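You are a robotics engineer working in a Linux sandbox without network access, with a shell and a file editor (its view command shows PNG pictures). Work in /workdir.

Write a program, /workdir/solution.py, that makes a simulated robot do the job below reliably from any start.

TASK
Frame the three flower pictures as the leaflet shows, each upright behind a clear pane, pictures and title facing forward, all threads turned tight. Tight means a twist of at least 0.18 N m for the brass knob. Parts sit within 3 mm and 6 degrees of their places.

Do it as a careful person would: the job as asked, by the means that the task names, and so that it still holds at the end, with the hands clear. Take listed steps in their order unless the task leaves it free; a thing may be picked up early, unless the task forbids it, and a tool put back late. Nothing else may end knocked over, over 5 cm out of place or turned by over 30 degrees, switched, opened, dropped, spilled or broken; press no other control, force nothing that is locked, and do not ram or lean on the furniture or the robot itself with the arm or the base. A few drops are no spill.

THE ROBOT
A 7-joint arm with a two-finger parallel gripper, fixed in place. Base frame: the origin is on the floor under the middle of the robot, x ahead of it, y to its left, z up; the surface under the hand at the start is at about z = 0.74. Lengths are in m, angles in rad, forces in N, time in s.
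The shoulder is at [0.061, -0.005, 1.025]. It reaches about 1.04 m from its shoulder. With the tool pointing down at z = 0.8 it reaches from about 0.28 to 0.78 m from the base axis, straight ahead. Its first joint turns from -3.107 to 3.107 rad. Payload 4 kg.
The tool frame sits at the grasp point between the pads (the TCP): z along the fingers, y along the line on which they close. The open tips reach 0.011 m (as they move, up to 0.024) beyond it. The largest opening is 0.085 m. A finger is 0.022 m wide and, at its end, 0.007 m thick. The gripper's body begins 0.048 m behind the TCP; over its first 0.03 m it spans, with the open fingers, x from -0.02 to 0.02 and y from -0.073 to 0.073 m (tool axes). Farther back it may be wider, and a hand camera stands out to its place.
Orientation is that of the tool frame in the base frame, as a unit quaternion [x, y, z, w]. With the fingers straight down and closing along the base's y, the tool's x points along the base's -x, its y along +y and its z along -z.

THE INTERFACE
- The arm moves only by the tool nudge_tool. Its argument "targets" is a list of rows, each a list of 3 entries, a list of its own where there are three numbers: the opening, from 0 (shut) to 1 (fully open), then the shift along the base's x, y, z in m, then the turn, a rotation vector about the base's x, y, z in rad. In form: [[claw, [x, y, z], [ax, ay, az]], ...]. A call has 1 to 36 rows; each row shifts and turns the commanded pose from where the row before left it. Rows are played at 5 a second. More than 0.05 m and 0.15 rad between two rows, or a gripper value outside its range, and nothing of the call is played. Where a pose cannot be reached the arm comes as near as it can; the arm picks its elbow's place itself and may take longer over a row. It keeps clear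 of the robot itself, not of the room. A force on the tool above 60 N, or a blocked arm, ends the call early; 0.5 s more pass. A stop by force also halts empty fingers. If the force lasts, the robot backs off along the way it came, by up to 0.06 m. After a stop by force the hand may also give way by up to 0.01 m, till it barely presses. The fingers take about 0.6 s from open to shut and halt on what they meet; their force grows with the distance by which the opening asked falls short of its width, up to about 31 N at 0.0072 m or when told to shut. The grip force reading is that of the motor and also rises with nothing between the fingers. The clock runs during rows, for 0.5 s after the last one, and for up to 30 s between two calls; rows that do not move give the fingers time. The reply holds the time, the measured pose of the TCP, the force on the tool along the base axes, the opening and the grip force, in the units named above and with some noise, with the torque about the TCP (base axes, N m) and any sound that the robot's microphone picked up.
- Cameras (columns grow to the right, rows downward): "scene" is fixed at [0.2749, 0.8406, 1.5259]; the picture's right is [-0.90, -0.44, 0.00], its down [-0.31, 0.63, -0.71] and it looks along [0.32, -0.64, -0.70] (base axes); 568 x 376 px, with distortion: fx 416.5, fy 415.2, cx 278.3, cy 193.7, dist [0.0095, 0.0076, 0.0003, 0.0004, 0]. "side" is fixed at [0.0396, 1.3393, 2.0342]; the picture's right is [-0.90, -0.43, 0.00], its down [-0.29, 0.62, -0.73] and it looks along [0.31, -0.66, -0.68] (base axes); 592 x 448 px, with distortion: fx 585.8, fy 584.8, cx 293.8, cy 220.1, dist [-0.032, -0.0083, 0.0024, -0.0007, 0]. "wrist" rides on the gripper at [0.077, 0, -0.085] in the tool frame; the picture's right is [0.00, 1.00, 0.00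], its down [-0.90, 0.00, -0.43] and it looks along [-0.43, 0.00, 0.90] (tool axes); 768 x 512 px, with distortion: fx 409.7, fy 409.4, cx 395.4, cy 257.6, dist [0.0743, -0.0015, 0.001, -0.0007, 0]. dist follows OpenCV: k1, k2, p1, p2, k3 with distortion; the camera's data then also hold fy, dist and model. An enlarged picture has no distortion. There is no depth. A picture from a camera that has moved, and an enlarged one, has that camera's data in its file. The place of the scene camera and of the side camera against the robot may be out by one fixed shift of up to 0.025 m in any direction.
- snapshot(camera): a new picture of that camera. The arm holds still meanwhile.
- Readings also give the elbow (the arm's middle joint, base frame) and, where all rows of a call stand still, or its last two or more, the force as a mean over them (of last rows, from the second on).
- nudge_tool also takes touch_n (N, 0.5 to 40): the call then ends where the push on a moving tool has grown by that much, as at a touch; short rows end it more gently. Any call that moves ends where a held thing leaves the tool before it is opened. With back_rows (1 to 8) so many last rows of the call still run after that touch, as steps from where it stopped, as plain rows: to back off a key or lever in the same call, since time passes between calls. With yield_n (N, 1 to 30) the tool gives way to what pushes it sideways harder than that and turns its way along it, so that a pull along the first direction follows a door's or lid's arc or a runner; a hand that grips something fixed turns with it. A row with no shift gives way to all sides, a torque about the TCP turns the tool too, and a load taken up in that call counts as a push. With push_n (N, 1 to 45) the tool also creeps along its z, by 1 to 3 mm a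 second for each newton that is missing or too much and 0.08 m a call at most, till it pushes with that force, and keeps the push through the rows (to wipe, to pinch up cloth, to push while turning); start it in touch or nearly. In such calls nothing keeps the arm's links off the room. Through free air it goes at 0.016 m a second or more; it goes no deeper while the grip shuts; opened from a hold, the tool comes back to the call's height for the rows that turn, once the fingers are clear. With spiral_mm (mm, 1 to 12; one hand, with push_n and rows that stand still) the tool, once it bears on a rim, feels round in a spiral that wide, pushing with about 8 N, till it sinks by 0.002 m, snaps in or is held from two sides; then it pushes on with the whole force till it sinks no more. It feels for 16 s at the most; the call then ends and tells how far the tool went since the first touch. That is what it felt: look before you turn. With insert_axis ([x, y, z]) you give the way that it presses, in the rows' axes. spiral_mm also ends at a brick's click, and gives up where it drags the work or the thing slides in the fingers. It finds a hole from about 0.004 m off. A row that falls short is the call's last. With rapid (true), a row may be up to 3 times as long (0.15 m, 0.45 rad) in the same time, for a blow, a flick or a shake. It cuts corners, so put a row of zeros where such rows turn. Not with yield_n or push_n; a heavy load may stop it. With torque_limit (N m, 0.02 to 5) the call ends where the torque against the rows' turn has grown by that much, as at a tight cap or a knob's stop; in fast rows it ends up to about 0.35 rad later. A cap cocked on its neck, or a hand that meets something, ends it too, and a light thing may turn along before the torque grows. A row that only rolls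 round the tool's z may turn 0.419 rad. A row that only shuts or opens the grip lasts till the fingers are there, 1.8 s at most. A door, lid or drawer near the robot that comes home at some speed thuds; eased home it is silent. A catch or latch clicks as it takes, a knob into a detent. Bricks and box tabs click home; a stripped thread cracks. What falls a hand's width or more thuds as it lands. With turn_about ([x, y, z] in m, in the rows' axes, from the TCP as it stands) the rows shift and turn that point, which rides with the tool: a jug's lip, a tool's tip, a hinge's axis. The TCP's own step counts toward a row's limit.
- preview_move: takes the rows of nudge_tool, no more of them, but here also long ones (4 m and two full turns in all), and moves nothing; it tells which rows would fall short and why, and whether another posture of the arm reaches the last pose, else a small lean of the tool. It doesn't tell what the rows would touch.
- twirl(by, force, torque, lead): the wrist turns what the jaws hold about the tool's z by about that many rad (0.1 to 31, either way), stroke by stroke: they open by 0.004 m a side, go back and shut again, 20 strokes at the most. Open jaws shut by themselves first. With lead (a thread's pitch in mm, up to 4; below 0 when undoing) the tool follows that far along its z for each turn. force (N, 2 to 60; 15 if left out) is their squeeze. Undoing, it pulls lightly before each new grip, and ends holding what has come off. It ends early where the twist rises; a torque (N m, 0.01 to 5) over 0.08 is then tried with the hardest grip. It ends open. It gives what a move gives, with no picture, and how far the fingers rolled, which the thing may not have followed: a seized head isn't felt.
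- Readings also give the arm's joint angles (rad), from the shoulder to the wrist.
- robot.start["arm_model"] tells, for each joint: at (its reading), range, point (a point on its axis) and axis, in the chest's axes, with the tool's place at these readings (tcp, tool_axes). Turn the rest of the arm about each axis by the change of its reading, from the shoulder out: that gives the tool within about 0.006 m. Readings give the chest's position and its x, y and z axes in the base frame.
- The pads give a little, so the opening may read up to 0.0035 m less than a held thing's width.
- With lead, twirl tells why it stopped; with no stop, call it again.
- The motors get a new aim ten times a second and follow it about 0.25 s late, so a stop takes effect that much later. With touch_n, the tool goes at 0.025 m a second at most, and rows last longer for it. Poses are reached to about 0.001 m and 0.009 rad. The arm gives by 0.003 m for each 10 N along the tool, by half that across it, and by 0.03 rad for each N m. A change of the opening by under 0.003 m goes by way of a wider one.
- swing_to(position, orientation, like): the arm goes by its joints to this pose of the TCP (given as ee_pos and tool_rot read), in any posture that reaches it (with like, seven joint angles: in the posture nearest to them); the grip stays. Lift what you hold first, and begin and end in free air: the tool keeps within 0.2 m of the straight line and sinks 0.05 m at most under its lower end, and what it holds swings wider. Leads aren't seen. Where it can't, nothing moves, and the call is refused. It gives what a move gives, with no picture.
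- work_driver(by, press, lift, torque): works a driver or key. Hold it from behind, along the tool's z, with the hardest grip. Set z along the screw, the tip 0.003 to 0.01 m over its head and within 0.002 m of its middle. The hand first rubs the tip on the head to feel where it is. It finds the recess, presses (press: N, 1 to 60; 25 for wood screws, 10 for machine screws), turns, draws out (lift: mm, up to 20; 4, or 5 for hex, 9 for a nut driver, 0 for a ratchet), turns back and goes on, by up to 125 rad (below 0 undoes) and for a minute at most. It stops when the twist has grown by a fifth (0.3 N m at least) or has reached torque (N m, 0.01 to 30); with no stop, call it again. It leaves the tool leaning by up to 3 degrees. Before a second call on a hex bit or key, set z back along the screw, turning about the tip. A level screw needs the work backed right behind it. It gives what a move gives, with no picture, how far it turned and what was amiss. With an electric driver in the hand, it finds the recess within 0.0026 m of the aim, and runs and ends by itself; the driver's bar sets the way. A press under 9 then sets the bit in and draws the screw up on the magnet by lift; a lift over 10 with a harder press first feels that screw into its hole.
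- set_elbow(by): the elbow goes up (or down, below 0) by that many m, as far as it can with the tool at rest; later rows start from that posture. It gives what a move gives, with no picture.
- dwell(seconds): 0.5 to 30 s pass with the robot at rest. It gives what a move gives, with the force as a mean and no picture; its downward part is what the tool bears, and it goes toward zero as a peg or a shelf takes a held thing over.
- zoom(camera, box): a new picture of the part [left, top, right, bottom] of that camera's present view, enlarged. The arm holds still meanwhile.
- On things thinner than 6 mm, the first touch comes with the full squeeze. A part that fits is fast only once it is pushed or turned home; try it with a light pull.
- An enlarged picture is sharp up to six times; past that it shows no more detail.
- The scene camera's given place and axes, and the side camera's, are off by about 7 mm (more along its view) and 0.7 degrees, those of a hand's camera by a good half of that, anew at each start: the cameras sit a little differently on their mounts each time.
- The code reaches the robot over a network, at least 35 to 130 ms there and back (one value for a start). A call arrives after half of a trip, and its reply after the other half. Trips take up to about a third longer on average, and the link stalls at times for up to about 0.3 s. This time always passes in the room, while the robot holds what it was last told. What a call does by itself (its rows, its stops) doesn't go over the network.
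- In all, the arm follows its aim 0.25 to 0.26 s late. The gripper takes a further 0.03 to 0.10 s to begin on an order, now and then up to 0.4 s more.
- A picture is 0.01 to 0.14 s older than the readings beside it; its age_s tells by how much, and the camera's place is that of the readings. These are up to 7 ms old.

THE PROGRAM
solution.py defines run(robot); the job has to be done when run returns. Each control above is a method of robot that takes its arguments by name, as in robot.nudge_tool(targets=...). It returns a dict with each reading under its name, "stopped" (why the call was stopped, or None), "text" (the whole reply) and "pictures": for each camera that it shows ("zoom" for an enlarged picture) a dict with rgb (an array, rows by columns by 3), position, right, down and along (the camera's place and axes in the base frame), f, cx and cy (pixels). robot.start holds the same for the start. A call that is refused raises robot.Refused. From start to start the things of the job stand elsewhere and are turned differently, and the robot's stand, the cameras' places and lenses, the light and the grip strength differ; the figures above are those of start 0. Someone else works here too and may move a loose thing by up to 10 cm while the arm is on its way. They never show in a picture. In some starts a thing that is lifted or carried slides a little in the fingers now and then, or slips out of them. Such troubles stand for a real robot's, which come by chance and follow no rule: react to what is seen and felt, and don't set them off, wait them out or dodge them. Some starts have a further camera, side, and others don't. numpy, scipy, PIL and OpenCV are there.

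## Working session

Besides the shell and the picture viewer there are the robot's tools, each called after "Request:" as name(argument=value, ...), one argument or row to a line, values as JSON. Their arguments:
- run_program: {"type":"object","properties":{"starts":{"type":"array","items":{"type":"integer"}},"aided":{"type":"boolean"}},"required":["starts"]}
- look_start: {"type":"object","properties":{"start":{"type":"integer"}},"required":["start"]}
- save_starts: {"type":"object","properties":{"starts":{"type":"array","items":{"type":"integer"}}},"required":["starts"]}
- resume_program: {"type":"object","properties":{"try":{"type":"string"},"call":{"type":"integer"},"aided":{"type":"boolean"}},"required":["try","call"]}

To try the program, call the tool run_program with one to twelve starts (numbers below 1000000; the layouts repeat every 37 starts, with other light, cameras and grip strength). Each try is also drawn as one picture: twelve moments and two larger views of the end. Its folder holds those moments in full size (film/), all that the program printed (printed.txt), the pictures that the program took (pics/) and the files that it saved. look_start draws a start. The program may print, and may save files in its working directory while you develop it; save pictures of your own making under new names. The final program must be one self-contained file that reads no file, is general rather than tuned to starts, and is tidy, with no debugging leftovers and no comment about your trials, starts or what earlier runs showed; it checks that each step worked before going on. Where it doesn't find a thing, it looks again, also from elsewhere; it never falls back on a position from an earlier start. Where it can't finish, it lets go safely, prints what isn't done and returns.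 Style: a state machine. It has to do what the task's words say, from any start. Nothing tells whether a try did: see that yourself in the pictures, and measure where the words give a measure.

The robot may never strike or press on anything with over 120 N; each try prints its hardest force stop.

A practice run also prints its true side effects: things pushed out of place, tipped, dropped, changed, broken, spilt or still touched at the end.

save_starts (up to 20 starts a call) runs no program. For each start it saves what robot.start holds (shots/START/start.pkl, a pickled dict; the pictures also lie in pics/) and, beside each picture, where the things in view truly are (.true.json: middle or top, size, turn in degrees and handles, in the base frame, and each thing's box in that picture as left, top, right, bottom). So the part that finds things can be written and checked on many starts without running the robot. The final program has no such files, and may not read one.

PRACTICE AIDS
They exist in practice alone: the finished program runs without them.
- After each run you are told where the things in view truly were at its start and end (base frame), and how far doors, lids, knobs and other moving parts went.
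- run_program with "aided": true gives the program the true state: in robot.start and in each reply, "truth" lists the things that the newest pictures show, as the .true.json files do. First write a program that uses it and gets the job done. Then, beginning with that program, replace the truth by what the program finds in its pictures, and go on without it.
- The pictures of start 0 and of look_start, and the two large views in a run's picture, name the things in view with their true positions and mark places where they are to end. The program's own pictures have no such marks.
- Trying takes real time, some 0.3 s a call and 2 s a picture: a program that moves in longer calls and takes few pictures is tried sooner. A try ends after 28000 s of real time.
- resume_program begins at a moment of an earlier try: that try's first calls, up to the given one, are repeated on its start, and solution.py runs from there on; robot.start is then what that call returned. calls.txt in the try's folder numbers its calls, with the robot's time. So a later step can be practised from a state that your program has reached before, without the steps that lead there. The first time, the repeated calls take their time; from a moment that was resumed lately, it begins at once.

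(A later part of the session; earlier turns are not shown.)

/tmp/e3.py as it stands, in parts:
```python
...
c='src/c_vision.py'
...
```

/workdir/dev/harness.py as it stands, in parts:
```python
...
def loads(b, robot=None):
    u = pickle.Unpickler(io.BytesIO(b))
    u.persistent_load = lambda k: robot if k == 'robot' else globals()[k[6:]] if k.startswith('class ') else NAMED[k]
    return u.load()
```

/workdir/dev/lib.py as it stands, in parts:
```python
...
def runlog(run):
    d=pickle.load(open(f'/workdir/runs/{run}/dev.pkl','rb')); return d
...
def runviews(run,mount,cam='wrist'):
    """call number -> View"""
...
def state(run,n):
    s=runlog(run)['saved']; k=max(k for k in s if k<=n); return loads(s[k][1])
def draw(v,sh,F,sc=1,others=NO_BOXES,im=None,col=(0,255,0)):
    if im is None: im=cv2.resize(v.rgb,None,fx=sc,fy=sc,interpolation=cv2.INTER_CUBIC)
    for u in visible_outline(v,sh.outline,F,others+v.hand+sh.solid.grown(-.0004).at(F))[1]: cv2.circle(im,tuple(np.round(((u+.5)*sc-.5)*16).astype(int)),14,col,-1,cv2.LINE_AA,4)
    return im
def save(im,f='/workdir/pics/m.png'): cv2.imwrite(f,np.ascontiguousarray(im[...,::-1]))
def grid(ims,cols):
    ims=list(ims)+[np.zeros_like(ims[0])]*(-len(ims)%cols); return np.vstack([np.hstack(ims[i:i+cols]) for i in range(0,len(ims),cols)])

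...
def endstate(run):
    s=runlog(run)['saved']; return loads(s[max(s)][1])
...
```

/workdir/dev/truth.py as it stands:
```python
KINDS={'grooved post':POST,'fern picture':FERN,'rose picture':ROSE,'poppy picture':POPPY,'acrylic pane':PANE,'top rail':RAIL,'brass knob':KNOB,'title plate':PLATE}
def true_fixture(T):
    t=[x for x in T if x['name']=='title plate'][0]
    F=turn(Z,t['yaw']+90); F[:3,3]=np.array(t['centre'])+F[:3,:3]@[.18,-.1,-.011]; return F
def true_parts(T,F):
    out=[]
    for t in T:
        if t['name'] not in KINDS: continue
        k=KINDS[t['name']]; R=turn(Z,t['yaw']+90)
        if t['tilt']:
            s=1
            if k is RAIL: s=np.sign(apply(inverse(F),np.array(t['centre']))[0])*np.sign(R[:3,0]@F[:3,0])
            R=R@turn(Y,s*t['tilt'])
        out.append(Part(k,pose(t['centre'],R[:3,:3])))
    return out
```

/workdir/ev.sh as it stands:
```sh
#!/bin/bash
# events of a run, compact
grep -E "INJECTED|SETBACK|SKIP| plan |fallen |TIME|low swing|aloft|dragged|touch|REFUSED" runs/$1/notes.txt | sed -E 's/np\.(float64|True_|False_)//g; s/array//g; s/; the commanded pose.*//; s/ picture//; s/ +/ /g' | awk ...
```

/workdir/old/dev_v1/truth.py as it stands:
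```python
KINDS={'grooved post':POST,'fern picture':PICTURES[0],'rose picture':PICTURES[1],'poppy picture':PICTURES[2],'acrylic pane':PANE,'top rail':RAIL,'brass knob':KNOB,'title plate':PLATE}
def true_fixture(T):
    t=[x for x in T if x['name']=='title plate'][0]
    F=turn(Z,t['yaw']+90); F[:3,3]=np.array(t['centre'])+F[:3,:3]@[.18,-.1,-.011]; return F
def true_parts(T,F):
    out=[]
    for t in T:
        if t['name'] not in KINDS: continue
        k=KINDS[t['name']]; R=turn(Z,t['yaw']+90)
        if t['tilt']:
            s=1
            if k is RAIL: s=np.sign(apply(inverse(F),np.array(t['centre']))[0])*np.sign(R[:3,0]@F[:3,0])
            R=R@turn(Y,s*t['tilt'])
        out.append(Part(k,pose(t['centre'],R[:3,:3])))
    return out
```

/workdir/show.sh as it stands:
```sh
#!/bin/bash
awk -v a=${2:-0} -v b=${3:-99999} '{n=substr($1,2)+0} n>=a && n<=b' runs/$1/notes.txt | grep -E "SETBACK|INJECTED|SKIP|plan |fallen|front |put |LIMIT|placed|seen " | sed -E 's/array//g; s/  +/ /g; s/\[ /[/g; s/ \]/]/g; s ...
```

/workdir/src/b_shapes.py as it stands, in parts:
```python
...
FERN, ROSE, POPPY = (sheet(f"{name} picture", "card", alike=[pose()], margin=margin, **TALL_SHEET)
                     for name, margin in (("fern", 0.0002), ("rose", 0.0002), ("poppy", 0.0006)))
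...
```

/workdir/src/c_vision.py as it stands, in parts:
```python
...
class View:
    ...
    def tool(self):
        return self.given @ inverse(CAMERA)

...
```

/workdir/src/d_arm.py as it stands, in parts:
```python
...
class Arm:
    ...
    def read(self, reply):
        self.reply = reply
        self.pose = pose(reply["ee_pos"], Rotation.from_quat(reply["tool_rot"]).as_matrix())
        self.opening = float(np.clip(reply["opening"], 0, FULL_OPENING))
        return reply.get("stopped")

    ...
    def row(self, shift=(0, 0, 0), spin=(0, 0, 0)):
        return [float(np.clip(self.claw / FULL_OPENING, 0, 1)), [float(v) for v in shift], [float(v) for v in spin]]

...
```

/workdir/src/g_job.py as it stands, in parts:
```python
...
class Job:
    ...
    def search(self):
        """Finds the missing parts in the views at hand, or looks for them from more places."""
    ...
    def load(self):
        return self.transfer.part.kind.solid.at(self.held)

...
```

```bash
cd /workdir && for s in 5 7 12 16 19; do echo "--- $s"; ./ev.sh 023_start$s 0 9999 120 | grep -v "REFUSED" | awk '!(/fallen/ && !/\(+(0\.[7-9]|1\.)/)'; done; sed -n '/def refit/,/def free_stands/p' src/e_room.py
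```

```text
--- 5
#129 t291 plan fern [-0.07 0.339 0.056] to [0.008 0.097 0.076] tilt 60 cost 0.384 fall 0.048 0.016
#142 t314 INJECTED DROP 4 [0.655 0.377 0.945] 0.000
#142 t314 SETBACK in carry the held thing left the tool
#159 t344 fallen fern [((1.16), , ([-0.017, 0.213, 0.011]), ([-0.99, 0. , 0.12])), (0.12, False, ([-0.072, 0.34 , 0.057]
#159 t344 plan DRAG fern [-0.017 0.213 0.011] [-0.046 0.039 0. ] [ 0.342 0. -0.94 ]
#163 t371 touch [-1.0 0.8 -5.6 | 4 3 3]
#164 t374 dragged [-46.8 38.6 -11.9 | 4 -1 3] [0.7, -0.1, 3.6] None
#180 t405 fallen fern [((1.11), , ([-0.018, 0.215, 0.012]), ([-0.99, -0.02, 0.13])), (0.74, False, ([0.074, 0.258, 0.064
#180 t405 plan fern [-0.018 0.215 0.012] to [-0.15 -0.335 0.001] tilt 100 cost 7.846 fall 0.000 0.006
#201 t449 plan fern [-0.15 -0.335 0.001] to [0.008 0.097 0.076] tilt 60 cost 3.523 fall 0.052 0.006
#224 t490 plan rose [-0.18 0.27 0.056] to [0.008 0.001 0.076] tilt 60 cost 0.224 fall 0.028 0.016
#239 t516 INJECTED DROP 0 [0.559 0.475 0.924] 0.000
#239 t516 SETBACK in carry the held thing left the tool
#257 t555 fallen rose [((0.84), , ([-0.181, 0.27 , 0.056]), ([ 0.1 , -0. , 0.99])), ((0.72), , ([-0.187, 0.269, 0.056]),
#257 t555 plan rose [-0.181 0.27 0.056] to [0.008 0.001 0.076] tilt 25 cost 0.392 fall 0.024 0.016
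#280 t595 plan poppy [0.04 0.26 0.056] to [ 0.008 -0.095 0.076] tilt 60 cost 0.384 fall 0.048 0.016
#293 t613 INJECTED DROP 2 [0.735 0.462 0.929] 0.000
#293 t613 SETBACK in carry the held thing left the tool
#310 t639 fallen poppy [((0.96), , ([-0.034, 0.249, 0.003]), ([-1., 0., 0.])), (0.14, False, ([-0.069, 0.341, 0.056]), (
#310 t639 plan poppy [-0.034 0.249 0.003] to [-0.116 -0.314 0.051] tilt 60 cost 8.140 fall 0.000 0.006
#325 t689 aloft
#353 t752 fallen poppy [((1.09), , ([-0.147, -0.332, 0.004]), ([-1. , -0.01, 0.01])), (0.3, False, ([-0.071, 0.34 , 0.05
#353 t752 plan poppy [-0.147 -0.332 0.004] to [ 0.008 -0.095 0.076] tilt 60 cost 3.209 fall 0.052 0.006
--- 7
#48 t106 low swing False 11 [ 1.099 0.88 0. 1.565 -1.375 -1.069 0.711] [ 1.227 0.644 0.862 1.412 -0.244 0.29 -0.36 ]
#105 t209 low swing True 13 [ 0.872 0.773 0. 2.152 -0.913 -1.257 0.174] [ 0.866 0.775 -0.005 2.155 -0.908 -1.262 0.173]
#111 t215 SETBACK in insert the post slipped out of the fingers
#130 t251 SETBACK in carry the arm was stopped in row 15: the held thing left the tool
#150 t285 SETBACK in carry the arm was stopped in row 14: the held thing left the tool
#207 t507 SKIP post not found: post
#207 t507 plan fern [-0.07 0.34 0.056] to [0.006 0.096 0.076] tilt 60 cost 0.541 fall 0.048 0.016
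#220 t540 INJECTED DROP 11 [0.625 0.456 1.061] 0.000
#220 t540 SETBACK in carry the held thing left the tool
#239 t577 fallen fern [((0.85), , ([-0.021, 0.242, 0.017]), ([-0.92, 0.4 , 0. ])), ((0.48), , ([0.177, 0.096, 0.056]), (
#239 t577 plan DRAG fern [-0.021 0.242 0.017] [-0.005 0.03 0. ] [ 0.574 0. -0.819]
#243 t600 touch [0.4 -0.6 0.9 | 1 2 -2]
#244 t603 dragged [-5.3 29.5 -3.3 | 1 3 -2] [1.2, 0.6, -0.3] None
#280 t717 plan fern [0.014 0.086 0.082] to [-0.167 -0.121 0.051] tilt inf cost 8.625 fall 0.000 0.016
#291 t752 SETBACK in grasp the fingers missed the fern
#323 t872 SETBACK in choose_drag there is no way to take the fern
#352 t1003 fallen fern [(0.75, False, ([0.015, 0.001, 0.071]), ([ 0.01, 1. , -0.02])), ((0.72), , ([0.015, 0.097, 0.077]
#352 t1003 plan fern [0.015 0.001 0.071] to [-0.18 -0.129 0.051] tilt inf cost 10.095 fall 0.000 0.006
#364 t1045 SETBACK in grasp the fingers missed the fern
#394 t1141 plan fern [-0.016 -0.001 0.081] to [-0.15 -0.152 0.051] tilt 40 cost 7.470 fall 0.000 0.006
#406 t1185 SETBACK in grasp the fingers missed the fern
#438 t1287 plan fern [-0.016 -0.095 0.077] to [-0.167 -0.121 0.051] tilt inf cost 8.625 fall 0.000 0.016
#449 t1325 SETBACK in grasp the fingers missed the fern
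#466 t1356 fallen fern [((0.7), , ([-0.015, -0.096, 0.08 ]), ([ 0.01, 0. , -1. ])), ((0.63), , ([-0.03 , -0.001, 0.086])
#466 t1356 plan fern [-0.015 -0.096 0.08 ] to [-0.07 0.34 0.056] tilt inf cost 6.235 fall 0.000 0.016
#477 t1385 SETBACK in grasp the fingers missed the fern
#478 t1385 SKIP fern the fingers missed the fern picture
#478 t1385 plan rose [-0.178 0.27 0.056] to [0.006 0. 0.076] tilt 60 cost 0.224 fall 0.028 0.016
#491 t1408 INJECTED DROP 21 [0.58 0.495 1.053] 0.000
#491 t1408 SETBACK in carry the held thing left the tool
#507 t1440 fallen rose [(0.85, False, ([-0.026, 0.263, 0.016]), ([ 0.93, 0.36, -0. ])), (0.17, False, ([-0.07 , 0.341, 0
#515 t1467 plan DRAG rose [-0.026 0.263 0.016] [-0.015 -0.026 -0. ] [ 0.766 0. -0.643]
#519 t1482 touch [0.6 1.1 -2.8 | -7 -3 1]
#520 t1484 dragged [-14.2 -24.4 -2.5 | 1 -10 3] [0.9, 0.7, 4.4] None
#537 t1520 fallen rose [(0.83, False, ([-0.041, 0.239, 0.017]), ([-0.94, -0.35, 0.01])), (0.23, False, ([-0.179, 0.269, 
#537 t1520 plan DRAG rose [-0.041 0.239 0.017] [0.015 0.026 0. ] [ 0.766 0. -0.643]
#541 t1541 touch [0.5 0.2 -2.1 | -1 2 -3]
#542 t1544 dragged [15.5 25.0 -3.7 | -2 -1 -5] [-0.6, -1.7, 4.5] None
#559 t1572 fallen rose [(0.86, False, ([-0.024, 0.263, 0.016]), ([ 0.94, -0.34, -0. ])), ((0.77), , ([-0.142, 0.264, 0.0
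#559 t1572 plan DRAG rose [-0.024 0.263 0.016] [-0.015 -0.026 -0. ] [ 0.766 0. -0.643]
#563 t1589 touch [0.5 -0.6 -2.3 | -4 -1 -2]
#564 t1592 dragged [-14.0 -24.4 -2.4 | -0 -5 -0] [0.4, 0.5, 4.6] None
#581 t1627 fallen rose [(0.89, False, ([-0.04 , 0.24 , 0.016]), ([ 0.94, -0.34, -0. ])), (0.28, False, ([-0.178, 0.269, 
#581 t1627 plan DRAG rose [-0.04 0.24 0.016] [0.015 0.026 0. ] [ 0.766 0. -0.643]
#585 t1646 touch [0.2 1.1 -1.9 | -4 -1 -6]
#586 t1648 dragged [15.2 26.5 -3.1 | -4 -1 -6] [-1.6, -0.7, 4.3] None
#603 t1676 fallen rose [(0.87, False, ([-0.025, 0.265, 0.015]), ([ 0.94, -0.33, -0. ])), ((0.73), , ([-0.143, 0.264, 0.0
#603 t1676 plan DRAG rose [-0.025 0.265 0.015] [-0.005 -0.03 -0. ] [ 0.766 0. -0.643]
#607 t1694 touch [-0.1 -0.2 -2.1 | 3 4 -5]
#608 t1696 dragged [-5.4 -29.7 -7.2 | 4 4 -5] [0.6, -0.5, 1.7] None
#633 t1756 fallen rose [(0.85, False, ([-0.143, 0.264, 0.012]), ([-0.99, 0.03, 0.14])), (0.2, False, ([-0.072, 0.338, 0.
#633 t1756 plan rose [-0.143 0.264 0.012] to [-0.157 -0.021 0.051] tilt 60 cost 6.975 fall 0.000 0.006
#652 t1810 aloft
#684 t1896 fallen rose [((1.05), , ([-0.157, -0.056, 0.002]), ([-1., -0., 0.])), ((0.88), , ([-0.168, -0.056, 0.009]), (
#684 t1896 plan rose [-0.157 -0.056 0.002] to [0.006 0. 0.076] tilt 80 cost 3.106 fall 0.032 0.006
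#731 t1988 plan poppy [0.04 0.26 0.056] to [ 0.007 -0.096 0.076] tilt 60 cost 0.384 fall 0.048 0.016
#741 t2007 TIME LIMIT
--- 12
#51 t141 fallen rose [((0.74), , ([ 0.07 , -0.29 , 0.056]), ([-0., 0., 1.])), ((0.65), , ([ 0.016, -0.29 , 0.055]), ([ 0
#81 t228 SETBACK in verify the post is not where it was put
#133 t334 low swing True 12 [-0.855 1.038 0. 2.255 1.097 -1.465 0.137] [-0.878 1.038 -0.026 2.255 1.1 -1.442 0.148]
#144 t348 SETBACK in verify the post is not where it was put
#181 t429 SETBACK in approach the post is not where it was
#211 t485 low swing False 12 [ 1.008 1.26 0. 1.994 -1.543 -1.663 -0.113] [ 1.117 0.55 0.981 1.99 -0.188 0.147 -0.559]
#245 t544 plan fern [-0.071 0.34 0.056] to [0.007 0.096 0.076] tilt 60 cost 0.384 fall 0.048 0.016
#258 t566 INJECTED DROP 9 [0.55 0.605 0.933] 0.000
#258 t566 SETBACK in carry the held thing left the tool
#271 t585 fallen fern [((1.02), , ([-0.086, 0.38 , 0.015]), ([-0.98, -0.09, 0.2 ])), ((0.96), , ([-0.086, 0.38 , 0.014])
#271 t585 plan fern [-0.086 0.38 0.015] to [-0.134 -0.137 0.002] tilt 110 cost 8.087 fall 0.000 0.006
#289 t625 SETBACK in align the fern has slid too far in the fingers
#300 t644 plan fern [-0.152 -0.128 0.002] to [0.007 0.096 0.076] tilt 60 cost 3.567 fall 0.052 0.006
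#323 t683 plan rose [ 0.07 -0.29 0.056] to [ 0.07 -0.29 0.056] tilt 0 cost 3.501 fall 0.000 0.016
#336 t713 INJECTED DROP 0 [ 0.74 -0.066 0.965] 0.000
#336 t713 SETBACK in carry the held thing left the tool
#352 t748 fallen rose [((0.75), , ([ 0.071, -0.29 , 0.056]), ([ 0., -0., 1.])), ((0.74), , ([ 0.071, -0.29 , 0.055]), ([
#352 t748 plan rose [ 0.071 -0.29 0.056] to [ 0.07 -0.29 0.056] tilt 0 cost 4.614 fall 0.000 0.016
#371 t792 SETBACK in verify the rose is not where it was put
#406 t909 plan rose [ 0.017 -0.099 0.077] to [ 0.07 -0.29 0.056] tilt inf cost 5.182 fall 0.000 0.016
#418 t945 SETBACK in grasp the fingers missed the rose
#474 t1160 SKIP rose not found: rose picture
#474 t1160 plan poppy [0.04 0.26 0.056] to [ 0.007 -0.096 0.076] tilt 60 cost 0.429 fall 0.048 0.016
#488 t1202 INJECTED DROP 19 [0.664 0.131 1.031] 0.000
#488 t1202 SETBACK in carry the held thing left the tool
#505 t1233 fallen poppy [((0.93), , ([ 0.04 , -0.03 , 0.051]), ([0.46, 0. , 0.89])), ((0.62), , ([ 0.068, -0.291, 0.056]
#505 t1233 plan poppy [ 0.04 -0.03 0.051] to [ 0.07 -0.29 0.056] tilt 50 cost 3.134 fall 0.000 0.006
#544 t1309 plan poppy [ 0.07 -0.29 0.056] to [ 0.007 -0.096 0.076] tilt 25 cost 0.584 fall 0.048 0.016
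#547 t1312 SETBACK in approach the poppy is not where it was
#563 t1340 fallen poppy [((0.86), , ([ 0.069, -0.29 , 0.071]), ([ 0.07, -0. , 1. ])), ((0.77), , ([ 0.065, -0.291, 0.071
#563 t1340 plan poppy [ 0.069 -0.29 0.071] to [ 0.07 -0.29 0.056] tilt 0 cost 2.813 fall 0.000 0.016
#576 t1385 aloft
#592 t1409 SETBACK in align the arm fell short
#599 t1430 aloft
#643 t1493 SETBACK in try_again the poppy does not go in
#645 t1494 SETBACK in park the arm fell short
#648 t1502 SETBACK in carry the arm cannot rise
#651 t1509 SETBACK in carry the arm cannot rise
#654 t1518 SETBACK in carry the arm cannot rise
#657 t1524 SETBACK in carry the arm cannot rise
#660 t1533 SETBACK in carry the arm cannot rise
#663 t1539 SETBACK in carry the arm cannot rise
#666 t1547 SETBACK in carry the arm cannot rise
#669 t1555 SETBACK in carry the arm cannot rise
#672 t1562 SETBACK in carry the arm cannot rise
#675 t1570 SETBACK in carry the arm cannot rise
--- 16
#175 t374 plan fern [-0.07 0.34 0.056] to [0.006 0.096 0.076] tilt 60 cost 0.384 fall 0.048 0.016
#189 t399 INJECTED DROP 6 [0.524 0.333 0.929] 0.000
#189 t399 SETBACK in carry the held thing left the tool
#208 t448 fallen fern [((0.96), , ([-0.046, 0.039, 0.03 ]), ([-0.76, 0.65, 0. ])), (0.04, False, ([-0.071, 0.342, 0.056]
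#220 t484 SETBACK in choose_drag there is no way to take the fern
#237 t533 fallen fern [((0.91), , ([-0.046, 0.039, 0.03 ]), ([-0.75, 0.66, 0. ])), (0.01, False, ([-0.07 , 0.341, 0.056]
#237 t533 SETBACK in choose_drag there is no way to take the fern
#255 t587 fallen fern [((0.88), , ([-0.046, 0.038, 0.03 ]), ([-0.75, 0.66, 0. ])), (0.01, False, ([-0.071, 0.343, 0.056]
#255 t587 SETBACK in choose_drag there is no way to take the fern
#273 t648 fallen fern [((0.85), , ([-0.046, 0.038, 0.03 ]), ([-0.75, 0.66, 0. ])), (0.01, False, ([-0.07 , 0.343, 0.056]
#273 t648 SETBACK in choose_drag there is no way to take the fern
#291 t706 fallen fern [((0.97), , ([-0.045, 0.038, 0.03 ]), ([-0.75, 0.66, 0. ])), (0.01, False, ([-0.07 , 0.342, 0.056]
#291 t706 SETBACK in choose_drag there is no way to take the fern
#309 t763 fallen fern [((1.03), , ([-0.046, 0.038, 0.03 ]), ([-0.75, 0.66, 0. ])), (0.01, False, ([-0.07 , 0.342, 0.056]
#309 t763 SETBACK in choose_drag there is no way to take the fern
#327 t818 fallen fern [((1.07), , ([-0.045, 0.038, 0.03 ]), ([-0.76, 0.65, -0. ])), (0.01, False, ([-0.071, 0.343, 0.056
#327 t818 SETBACK in choose_drag there is no way to take the fern
#327 t818 SKIP fern there is no way to take the fern picture
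#327 t818 plan rose [-0.18 0.27 0.056] to [ 0.006 -0. 0.076] tilt 60 cost 0.224 fall 0.028 0.016
#342 t868 INJECTED DROP 22 [0.536 0.405 1.036] 0.000
#342 t868 SETBACK in carry the held thing left the tool
#360 t906 fallen rose [((1.07), , ([-0.028, 0.24 , 0.01 ]), ([-0.99, -0.09, 0.11])), (0.89, False, ([-0.045, 0.039, 0.03
#360 t906 plan rose [-0.028 0.24 0.01 ] to [-0.18 0.27 0.056] tilt 90 cost 3.008 fall 0.000 0.006
#381 t954 low swing True 9 [ 1.566 1.337 0. 1.358 1.577 1.572 -2.695] [ 1.574 1.335 0.017 1.358 1.567 1.555 -2.691]
#419 t1008 SETBACK in try_again the rose does not go in
#459 t1063 SETBACK in try_again the rose does not go in
#470 t1079 plan rose [-0.154 -0.073 0.002] to [ 0.006 -0. 0.076] tilt 80 cost 2.729 fall 0.032 0.006
#523 t1155 SETBACK in try_again the rose does not go in
#531 t1166 low swing True 6 [ 1.562 1.128 0. 1.462 -1.648 -1.428 0.558] [ 1.56 1.129 -0.002 1.463 -1.646 -1.429 0.553]
#571 t1221 SETBACK in try_again the rose does not go in
#617 t1285 SETBACK in try_again the rose does not go in
#659 t1338 SETBACK in try_again the rose does not go in
#702 t1398 SETBACK in try_again the rose does not go in
#714 t1420 low swing True 10 [0.572 0.761 0. 1.663 0.041 0.867 0.185] [0.574 0.761 0.009 1.662 0.033 0.869 0.194]
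#731 t1446 plan rose [-0.154 -0.073 0.002] to [-0.07 0.34 0.056] tilt 80 cost 3.475 fall 0.000 0.006
#754 t1496 low swing True 11 [ 1.386 1.338 0. 1.045 -1.553 -1.323 0.773] [ 1.384 1.337 0. 1.051 -1.55 -1.319 0.77 ]
#763 t1505 plan rose [-0.07 0.34 0.056] to [ 0.006 -0. 0.076] tilt 25 cost 0.652 fall 0.024 0.016
#783 t1540 plan poppy [0.04 0.261 0.056] to [ 0.006 -0.096 0.076] tilt 25 cost 0.584 fall 0.048 0.016
#796 t1561 INJECTED DROP 14 [0.568 0.181 1.031] 0.000
#796 t1561 SETBACK in carry the held thing left the tool
#815 t1606 fallen poppy [((1.06), , ([ 0.017, -0.079, 0.083]), ([ 0.07, -0. , 1. ])), (0.93, False, ([-0.045, 0.038, 0.0
#815 t1606 plan poppy [ 0.017 -0.079 0.083] to [-0.18 0.27 0.056] tilt inf cost 5.276 fall 0.000 0.016
#834 t1648 plan poppy [-0.18 0.27 0.056] to [ 0.006 -0.096 0.076] tilt 10 cost 0.651 fall 0.048 0.016
--- 19
#79 t193 low swing True 9 [ 1.102 0.904 0. 1.957 -1.187 -1.191 0.269] [ 1.117 0.904 0.026 1.957 -1.192 -1.171 0.264]
#131 t289 low swing False 12 [ 1.604 1.239 0. 1.519 -1.6 -1.584 0.383] [ 1.442 0.702 1.093 1.644 -0.333 0.319 -0.246]
#139 t303 low swing True 8 [ 1.604 1.239 0. 1.519 1.542 1.584 -2.759] [ 1.611 1.239 0.016 1.52 1.536 1.571 -2.758]
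#164 t343 low swing True 5 [-0.199 0.641 0. 1.504 2.113 -1.444 -0.979] [-0.195 0.641 0.007 1.504 2.112 -1.447 -0.976]
#175 t360 plan fern [-0.07 0.34 0.056] to [0.006 0.096 0.076] tilt 60 cost 0.384 fall 0.048 0.016
#192 t392 low swing True 6 [ 1.057 0.585 0. 1.634 -1.751 -0.875 1.127] [ 1.042 0.585 -0.023 1.641 -1.731 -0.883 1.115]
#195 t395 INJECTED DROP 0 [0.567 0.421 1.032] 0.000
#195 t395 SETBACK in carry the held thing left the tool
#227 t498 fallen fern [((0.74), , ([-0.016, 0.099, 0.087]), ([-0.03, -0. , 1. ])), ((0.71), , ([-0.019, 0.095, 0.085]), 
#227 t498 plan fern [-0.016 0.099 0.087] to [0.006 0.096 0.076] tilt 60 cost 3.593 fall 0.052 0.006
#230 t525 SETBACK in approach the fern is not where it was
#260 t632 plan fern [-0.017 0.098 0.083] to [-0.07 0.34 0.056] tilt inf cost 6.209 fall 0.000 0.016
#271 t677 SETBACK in grasp the fingers missed the fern
#322 t896 fallen fern [(0.71, False, ([ 0.035, -0.04 , 0.053]), ([0.02, 0.97, 0.23])), ((0.65), , ([ 0.016, -0.122, 0.08
#322 t896 plan fern [ 0.035 -0.04 0.053] to [-0.07 0.34 0.056] tilt inf cost 4.994 fall 0.000 0.016
#334 t938 SETBACK in grasp the fingers missed the fern
#363 t1034 plan fern [0.011 0.109 0.075] to [-0.138 -0.358 0.051] tilt inf cost 8.625 fall 0.000 0.016
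#399 t1165 fallen fern [((0.95), , ([-0.151, -0.318, 0.002]), ([-1. , -0. , -0.01])), (0.0, False, ([-0.07 , 0.34 , 0.05
#399 t1165 plan fern [-0.151 -0.318 0.002] to [-0.114 -0.251 0.051] tilt -110 cost 7.331 fall 0.000 0.006
#439 t1263 fallen fern [((1.11), , ([-0.145, -0.233, 0.002]), ([-1., -0., -0.])), (0.0, False, ([-0.07 , 0.34 , 0.056]),
#439 t1263 plan fern [-0.145 -0.233 0.002] to [0.006 0.096 0.076] tilt 60 cost 6.031 fall 0.052 0.006
#451 t1300 SETBACK in grasp the fingers missed the fern
#471 t1349 fallen fern [((1.13), , ([-0.12 , -0.294, 0.003]), ([-1. , 0.01, 0.01])), (0.0, False, ([-0.07 , 0.34 , 0.056
#471 t1349 plan fern [-0.12 -0.294 0.003] to [-0.131 -0.244 0.001] tilt -90 cost 8.277 fall 0.000 0.006
#492 t1394 plan fern [-0.131 -0.244 0.001] to [0.006 0.096 0.076] tilt 40 cost 4.170 fall 0.048 0.006
#541 t1474 SETBACK in try_again the fern does not go in
#554 t1491 SKIP fern the fern picture does not go in
#560 t1504 plan rose [-0.18 0.27 0.056] to [0.009 0. 0.076] tilt 60 cost 0.224 fall 0.028 0.016
#573 t1528 INJECTED DROP 6 [0.542 0.425 1.023] 0.000
#573 t1528 SETBACK in carry the held thing left the tool
#591 t1573 fallen rose [((1.09), , ([-0.034, 0.175, 0.052]), ([-0.43, -0. , 0.9 ])), ((1.07), , ([-0.034, 0.175, 0.052])
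#591 t1573 plan rose [-0.034 0.175 0.052] to [0.009 0. 0.076] tilt 60 cost 2.467 fall 0.036 0.006
#613 t1624 plan poppy [0.04 0.26 0.056] to [ 0.007 -0.096 0.076] tilt 55 cost 0.584 fall 0.048 0.016
#628 t1653 INJECTED DROP 12 [0.487 0.519 1.021] 0.000
#628 t1653 SETBACK in carry the held thing left the tool
#645 t1679 fallen poppy [((1.12), , ([-0.096, 0.266, 0.041]), ([-0.73, -0.01, 0.69])), (0.29, False, ([-0.18 , 0.269, 0.
#645 t1679 plan poppy [-0.096 0.266 0.041] to [ 0.007 -0.096 0.076] tilt 70 cost 1.856 fall 0.048 0.016
    def refit(self, part, view):
        """The pose of a loose part that is seen from near, and the share seen."""
        def fit(start):
            flat = part.kind.stands and not part.in_stand
            return fit_outline(part.kind, start, [view], ON_ITS_FACE if flat else IN_STAND if part.in_stand else ON_TABLE,
                               [0.004, 0.003, 0.002, 0.001, 0.001], self.blockers(part), None if flat else self.level(start))

        seen, share = fit(part.pose)
        if share < 0.65:
            other, better = max(map(fit, look_alikes(part.kind, part.pose)), key=lambda found: found[1])
            note("other?", share, better, off(seen, other, self.level(seen)))
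            if better > share + 0.18:
                return other, better
        return seen, share

    def fit_upright(self, kind, start, views, without=None):
        """Fits a part that stands about so, and may sit too high."""
        return fit_outline(kind, start, views, [0.001, 0.001, 0.004, 0.01, 0.01, 0.03], [0.003, 0.002, 0.001, 0.001],
                           self.blockers(without))

    def find_placed(self, views, least_share):
        """A part that was lost on the way to its place may sit in it, or be stuck part of the way in."""
        for place in self.tried:
            if place.kind in self.missing() and place in self.unfilled():
                kind, target = place.kind, self.target(place)
                fits = [self.fit_upright(kind, shifted(target, rise * Z), views) for rise in np.arange(0, place.entry + 0.003, 0.005)]
                where, share = max(fits, key=lambda fit: fit[1] + 0.15 * place.seats(target, fit[0]))
                note("placed?", kind.name, round(share, 2), off(target, where))
                if len(views) > 1 and share > least_share and np.linalg.norm((where - target)[:2, 3]) < 0.004:
                    self.parts.append(Part(kind, target, place) if place.seats(target, where) else Part(kind, where))

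    def free_stands(self, kind, without=None):
```

```bash
cd /workdir && cat t55.py; ls runs | tail -50 | tr '\n' ' '
```

```text
import glob,re,collections
C=collections.Counter(); D=collections.Counter(); per=collections.defaultdict(list)
for f in sorted(glob.glob('runs/0[12][0-9]_*/notes.txt')+glob.glob('runs/03*/notes.txt')):
    run=f.split('/')[1]; kind=None; inj=False
    if int(run[:3])<13: continue
    for l in open(f):
        m=re.search(r' plan +(?:EARLY )?(\w+)',l)
        if m: kind={'fern':'pic','rose':'pic','poppy':'pic'}.get(m[1],m[1]); awk='tilt inf' in l or '0.006' in l.split()[-1]
        if 'INJECTED' in l: inj=True
        if '== carry' in l: C[kind]+=1
        if 'SETBACK' in l and ('left the tool' in l or 'slipped out' in l):
            if not inj: D[kind]+=1; per[run].append(kind+('*' if awk else '')+':'+l.split()[4])
            inj=False
print({k:(D[k],C[k]) for k in C}); print(dict(per))
018_start2 018_start5 019_start0 019_start1 019_start10 019_start19 019_start3 019_start4 019_start6 019_start7 019_start8 019_start9 020_start0 020_start1 020_start10 020_start13 020_start14 020_start15 020_start17 020_start18 020_start2 020_start3 020_start5 020_start8 021_start0 021_start1 021_start10 021_start13 021_start14 021_start15 021_start2 021_start3 021_start5 021_start8 022_start11 022_start12 022_start16 022_start17 022_start18 022_start19 022_start4 022_start6 023_start0 023_start1 023_start12 023_start16 023_start19 023_start2 023_start5 023_start7 
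```

```bash
cd /workdir && cat > t56.py <<'EOF'
import glob,re,collections,pickle,numpy as np
np.set_printoptions(precision=3,suppress=True,linewidth=200)
for f in sorted(glob.glob('runs/0[123][0-9]_*/notes.txt')):
    run=f.split('/')[1]; kind=None; inj=False; log=None
    if int(run[:3])<13: continue
    for l in open(f):
        m=re.search(r' plan +(?:EARLY )?(\w+)',l)
        if m: kind={'fern':'pic','rose':'pic','poppy':'pic'}.get(m[1],m[1]); awk='tilt inf' in l or '0.006' in l.split()[-1]; tilt=re.search(r'tilt (\S+)',l)
        if ' gripped' in l: g=int(l.split()[0][1:]); gf=l.split()[4]
        if 'INJECTED' in l: inj=True
        if 'SETBACK' in l and ('left the tool' in l or 'slipped out' in l):
            if not inj:
                n=int(l.split()[0][1:])
                log=log or pickle.load(open(f'runs/{run}/dev.pkl','rb'))['log']
                R=[c for c in log if g<=c[0]<=n and 'ee_pos' in c[3]]
                P=np.array([c[3]['ee_pos'] for c in R]); k=next((i for i,c in enumerate(R) if 'left the tool' in (c[3].get('stopped') or '') or c[3]['opening']<R[0][3]['opening']-.004),len(R)-1)
                st=R[k][3].get('stopped') or ''; row=re.search(r'row (\d+)',st)
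                print(run,kind+('*' if awk else ''),'tilt',tilt and tilt[1],'F',gf,l.split()[4],f"dt {R[k][3]['time']-R[0][3]['time']:.1f} dist {np.linalg.norm(P[k]-P[0]):.3f} rise {P[k][2]-P[0][2]:.3f}",R[k][1],row and row[1],'of',len(R[k][2].get('targets',[])))
            inj=False
EOF
python t56.py; python t55.py | head -1
```

```text
014_start1 post tilt 90 F 42.700 carry dt 15.9 dist 0.116 rise 0.112 nudge_tool 30 of 32
015_start1 top tilt 55 F 43.500 grasp dt 2.0 dist 0.031 rise 0.030 nudge_tool None of 7
015_start1 knob tilt 0 F 42.500 grasp dt 2.4 dist 0.029 rise 0.029 nudge_tool 7 of 7
015_start7 post tilt 80 F 24.600 align dt 10.4 dist 0.292 rise 0.180 nudge_tool None of 34
019_start1 post tilt 95 F 42.700 carry dt 4.4 dist 0.032 rise 0.031 nudge_tool 1 of 14
019_start10 post tilt 75 F 26.300 carry dt 5.9 dist 0.131 rise 0.071 nudge_tool 13 of 30
019_start10 post tilt 90 F 27.100 carry dt 19.3 dist 0.109 rise 0.074 nudge_tool 8 of 15
019_start10 post tilt 95 F 26.700 carry dt 14.9 dist 0.144 rise 0.105 nudge_tool 17 of 21
019_start4 knob tilt 15 F 21.800 tighten dt 258.8 dist 0.306 rise 0.142 nudge_tool None of 1
019_start6 pic tilt 60 F 27.200 carry dt 5.6 dist 0.115 rise 0.087 nudge_tool 13 of 27
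019_start7 post tilt 75 F 24.800 carry dt 4.7 dist 0.172 rise 0.166 nudge_tool 6 of 13
019_start7 pic tilt 75 F 24.800 carry dt 12.2 dist 0.227 rise 0.057 nudge_tool 36 of 36
019_start9 post tilt 75 F 33.000 try_again dt 11.4 dist 0.433 rise 0.233 nudge_tool None of 2
019_start9 post tilt 95 F 32.800 carry dt 14.5 dist 0.191 rise 0.114 nudge_tool 15 of 18
021_start1 post tilt 70 F 42.100 carry dt 4.4 dist 0.132 rise 0.109 nudge_tool 7 of 31
021_start1 post tilt 75 F 41.900 carry dt 7.6 dist 0.375 rise 0.373 nudge_tool 14 of 14
{'post': (21, 262), 'pic': (4, 189), 'pane': (0, 90), 'top': (3, 47), 'knob': (2, 57), 'title': (0, 17)}Traceback (most recent call last):
  File "/workdir/t56.py", line 14, in <module>
    log=log or pickle.load(open(f'runs/{run}/dev.pkl','rb'))['log']
                           ~~~~^^^^^^^^^^^^^^^^^^^^^^^^^^^^
FileNotFoundError: [Errno 2] No such file or directory: 'runs/021_start8/dev.pkl'
```

```bash
cd /workdir && head -60 runs/023_start12/notes.txt | grep -v "==" | sed -E 's/np\.(float64|True_|False_)//g; s/array//g; s/ +/ /g' | cut -c1-190 | head -42
```

```text
#1 t0 locate 0.536 0.854 0.179 [ 0.202 0.036 -0.005]
#17 t32 leaflet 1.000 [-4.4 -1.2 -0.0 | -1 0 21]
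#17 t32 survey 0.817 [-0.905 3.78 0.092 -5.734 2.336 3.109] [ 4.767 0.51 -0.103]
#30 t72 standing title plate [(0.76, 2)]
#30 t72 standing pane [(0.0, 0), (0.62, 2), (0.8, 0), (0.89, 0), (0.93, 0), (0.63, 0)]
#30 t72 fronts [(0.99, 'popp'), (0.96, 'fern'), (0.24, 'popp'), (0.23, 'rose'), (0.22, 'popp')]
#30 t72 found top rail 0.840 [0.104 0.23 0.007]
#30 t72 found post 0.830 [-0.153 -0.37 0.014]
#30 t72 weak post 0.670 [-0.154 -0.315 0.014]
#30 t72 found post 0.850 [-0.153 -0.205 0.014]
#30 t72 found post 0.720 [-0.154 -0.26 0.014]
#30 t72 weak post 0.660 [-0.154 -0.315 0.014]
#30 t72 found knob 0.690 [-0.241 0.31 0.003]
#30 t72 weak knob 0.620 [-0.251 -0.371 0.003]
#30 t72 weak knob 0.480 [-0.25 -0.375 -0. ]
#30 t72 not found: post, rose picture, pane, knob
#36 t91 standing pane [(0.0, 0), (0.7, 2), (0.93, 0), (0.63, 0)]
#36 t91 fronts [(0.23, 'rose'), (0.21, 'rose'), (0.2, 'rose'), (0.0, 'rose')]
#36 t91 found post 0.720 [-0.154 -0.315 0.014]
#36 t91 found knob 0.590 [-0.251 -0.371 0.003]
#36 t91 not found: rose picture, pane
#43 t117 standing pane [(0.0, 0), (0.85, 0), (0.93, 0), (0.92, 0)]
#43 t117 fronts [(0.23, 'rose'), (0.23, 'rose'), (0.22, 'rose'), (0.0, 'rose')]
#43 t117 not found: rose picture, pane
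#51 t141 standing pane [(0.0, 0), (0.78, 0), (0.93, 0), (0.93, 0)]
#51 t141 fronts [(0.23, 'rose'), (0.23, 'rose'), (0.22, 'rose'), (0.0, 'rose')]
#51 t141 fallen rose picture [((0.74), , ([ 0.07 , -0.29 , 0.056]), ([-0., 0., 1.])), ((0.65), , ([ 0.016, -0.29 , 0.055]), ([ 0.01, -0. , 1. ])), ((0.64), , ([-0.039, -0.29 , 0.056]), ([-0.
#51 t141 fallen pane [(0.64, False, ([ 0.016, -0.29 , 0.055]), ([ 0.01, -0. , 1. ])), (0.63, False, ([-0.039, -0.29 , 0.056]), ([0.01, 0. , 1. ])), (0.62, False, ([-0.039, -0.29 , 0.056]), (
#51 t141 not found: pane
#57 t178 standing pane [(0.52, 0), (0.78, 0)]
#57 t178 fronts []
#57 t178 board err [-0.2 0.2 -0.1 | 0 0 -1]
#57 t178 ERR knob [-0.1 2.1 -0. ]
#57 t178 ERR rose picture [ 249.6 -560.1 -0.2]
#57 t178 ERR pane [-140.1 560.6 -0.1]
#57 t178 plan post [-0.153 -0.205 0.014] to [0. 0.144 0.077] tilt 70 cost 0.400 fall 0.000 0.016
#62 t195 seen 0.833 [-0.3 -0.3 -0.0 | -0 0 2]
#66 t201 at grasp False [-0.7 0.7 -1.0 | -4 2 2] [0.0, 0.5, 0.5]
#68 t203 gripped 0.022 21.600 [-0.7 0.6 -1.0 | -4 2 0] [0.1, 0.2, 0.6]
#72 t213 held 1 0.818 end [0.4 0.2 -0.3 | 2 -1 -0] 0.022
#74 t215 over [ 0.8 -1. 143.8] [2. 5. 2.] [-0.9, -0.4, -0.6] [-0.02, -0.02, 0.01]
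#75 t216 over [ 0.3 0.2 140.5] [3. 5. 3.] [0.0, -0.2, -0.6] [0.01, 0.01, 0.02]
```

```bash
cd /workdir && ./show.sh 023_start16 470 575 | cut -c1-150 | grep -v "^#[0-9]* t[0-9]* over" | head -48
```

```text
#470 put 0.893 [0.8 0.3 0.4 | 3 -4 1]
#470 plan rose [-0.154 -0.073 0.002] to [0.006 -0. 0.076] tilt 80 cost 2.729
#473 seen 0.909 [-0.4 0.3 -0.1 | 0 -0 -4]
#523 SETBACK in try_again the rose does not go in
#571 SETBACK in try_again the rose does not go in
```

```bash
cd /workdir && cat > /tmp/x.py <<'EOF'
exec(open('dev/lib.py').read())
QUIET=1
run='023_start16'; S=endstate(run); V=runviews(run,S['arm'].mount); ims=[]
ks=[k for k in V if 470<k<545]; print(ks)
for k in ks[:6]:
    s=state(run,k+1); s2=loads(runlog(run)['saved'][min(n for n in runlog(run)['saved'] if n>k)][1]); v=V[k]
    w=v.tool@s2['held'] if s2['held'] is not None else s['transfer'].part.pose
    t=[x for x in v.truth if 'rose' in x['name']]
    print(k, t and (np.array(t[0]['centre'])-w[:3,3])@S['room'].board[:3,:3]*1e3, t and t[0].get('size'))
    ims.append(cv2.resize(draw(v,ROSE,w,1),None,fx=.66,fy=.66,interpolation=cv2.INTER_AREA))
save(grid(ims,3))
EOF
python /tmp/x.py
```

```text
[473, 485, 491, 493, 499, 501, 508, 510, 515, 517, 534, 539, 541]
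473 [ -5.775  -8.492 -66.885] [0.081, 0.003, 0.112]
485 [-1.522 -0.829  1.036] [0.081, 0.003, 0.112]
491 [-1.623 -0.331  1.814] [0.081, 0.003, 0.112]
493 [-2.192 -0.219  1.473] [0.081, 0.003, 0.112]
499 [-3.05  -0.722  1.49 ] [0.081, 0.003, 0.112]
501 [-2.865 -0.734  1.197] [0.081, 0.003, 0.112]
```

View /workdir/pics/m.png

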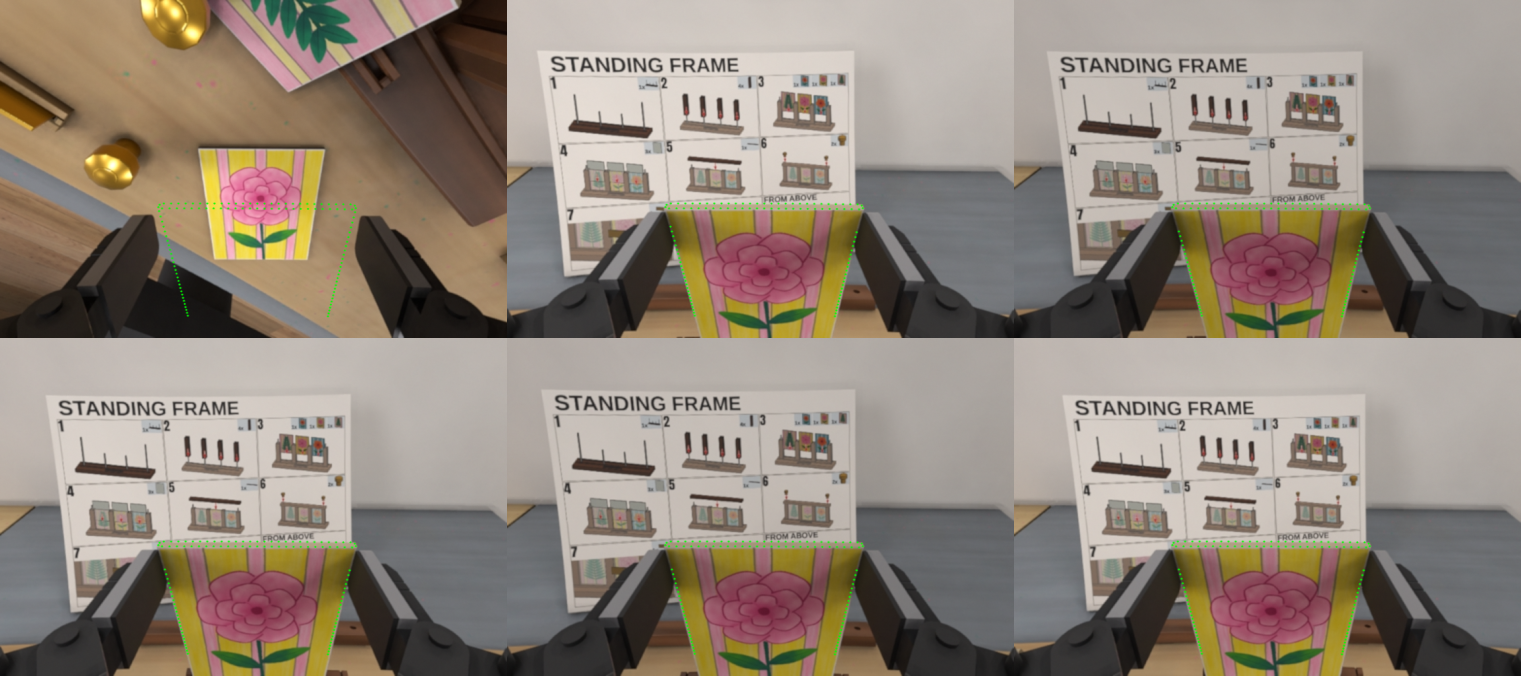

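```bash
cd /workdir && cat > /tmp/x.py <<'EOF'
exec(open('dev/lib.py').read())
QUIET=1
def show(run,a,b):
    for c in runlog(run)['log']:
        if a<=c[0]<=b and 'ee_pos' in c[3]:
            r=c[3]; print(c[0],c[1][:6],len(c[2].get('targets',[])),np.array(r['ee_pos']),np.array(r['joint angles']).round(2),(r.get('stopped') or '')[:50])
show('023_start12',574,592); show('023_start12',642,652); print()
show('023_start0',226,231); show('023_start2',250,255)
EOF
python /tmp/x.py
```

```text
574 nudge_ 13 [ 0.717 -0.062  1.191] [-0.34  0.58 -0.6   0.78  0.41  1.37 -0.09] 
575 swing_ 0 [ 0.669 -0.044  1.18 ] [-0.22  0.42 -0.3   1.    0.2   1.29 -1.34] 
576 swing_ 0 [ 0.608 -0.053  1.175] [-0.12  0.25 -0.03  1.25  0.01  1.2  -2.6 ] 
578 nudge_ 15 [ 0.734 -0.063  0.898] [-0.06  1.04  0.11  0.63 -0.1   1.47 -3.01] 
580 nudge_ 2 [ 0.726 -0.055  0.905] [-0.05  1.    0.11  0.69 -0.1   1.45 -3.02] 
582 nudge_ 5 [ 0.734 -0.067  0.891] [-0.07  1.04  0.12  0.65 -0.1   1.45 -3.01] 
583 nudge_ 2 [ 0.734 -0.064  0.885] [-0.06  1.04  0.12  0.66 -0.1   1.44 -3.01] 
584 nudge_ 1 [ 0.734 -0.066  0.882] [-0.07  1.04  0.12  0.67 -0.1   1.43 -3.01] 
585 nudge_ 1 [ 0.735 -0.065  0.879] [-0.07  1.05  0.12  0.67 -0.1   1.43 -3.01] 
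586 nudge_ 13 [ 0.734 -0.065  0.876] [-0.06  1.05  0.12  0.68 -0.11  1.41 -3.01] stopped in row 6: the force on the tool changed by
587 nudge_ 5 [ 0.735 -0.065  0.898] [-0.07  1.04  0.12  0.63 -0.11  1.47 -3.01] 
589 nudge_ 2 [ 0.728 -0.056  0.907] [-0.05  1.01  0.12  0.66 -0.11  1.47 -3.02] 
591 nudge_ 3 [ 0.733 -0.063  0.901] [-0.09  1.3   0.07  0.03 -0.05  1.92 -3.05] 
592 nudge_ 3 [ 0.733 -0.062  0.899] [-0.09  1.31  0.07  0.03 -0.05  1.92 -3.05] 
642 nudge_ 13 [ 0.735 -0.063  0.878] [-0.08  1.27  0.15  0.18 -0.13  1.81  0.11] stopped in row 5: the force on the tool changed by
643 nudge_ 4 [ 0.734 -0.062  0.898] [-0.1   1.32 -0.47  0.04  0.47  1.91  0.08] 
645 nudge_ 3 [ 0.734 -0.062  0.897] [-0.1   1.32 -0.47  0.04  0.47  1.91  0.08] 
647 nudge_ 3 [ 0.732 -0.062  0.908] [-0.09  1.31 -0.47  0.02  0.47  1.93  0.09] 
648 nudge_ 13 [ 0.737 -0.061  0.938] [-0.09  1.26 -0.46  0.02  0.46  1.93  0.08] 
650 nudge_ 3 [ 0.735 -0.062  0.946] [-0.09  1.25 -0.46  0.02  0.46  1.94  0.08] 
651 nudge_ 11 [ 0.737 -0.062  0.957] [-0.09  1.24 -0.46  0.02  0.46  1.93  0.08] 

226 nudge_ 2 [0.479 0.545 0.863] [ 1.3   1.    0.01  1.4   1.37  1.   -2.28] 
227 nudge_ 2 [0.479 0.545 0.863] [ 1.3   1.    0.01  1.4   1.37  1.   -2.28] 
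228 nudge_ 7 [0.479 0.547 0.892] [ 1.3   0.95 -0.    1.4   1.34  1.02 -2.22] 
230 nudge_ 12 [0.403 0.538 0.871] [ 0.78  0.78 -0.52  1.48  0.84  0.74 -1.38] 
231 nudge_ 2 [0.404 0.538 0.872] [ 0.78  0.78 -0.52  1.48  0.84  0.74 -1.38] 
250 nudge_ 2 [0.379 0.545 0.861] [ 1.46  0.98 -0.03  1.48  1.3   1.14 -2.37] 
251 nudge_ 2 [0.379 0.545 0.861] [ 1.46  0.98 -0.03  1.48  1.3   1.14 -2.37] 
252 nudge_ 7 [0.379 0.545 0.891] [ 1.44  0.93 -0.06  1.47  1.29  1.17 -2.32] 
254 nudge_ 15 [0.3   0.571 0.919] [ 0.75  0.64 -0.62  1.7   0.83  0.45 -1.48] 
255 nudge_ 2 [0.3   0.571 0.918] [ 0.75  0.64 -0.62  1.7   0.83  0.45 -1.48] 
```

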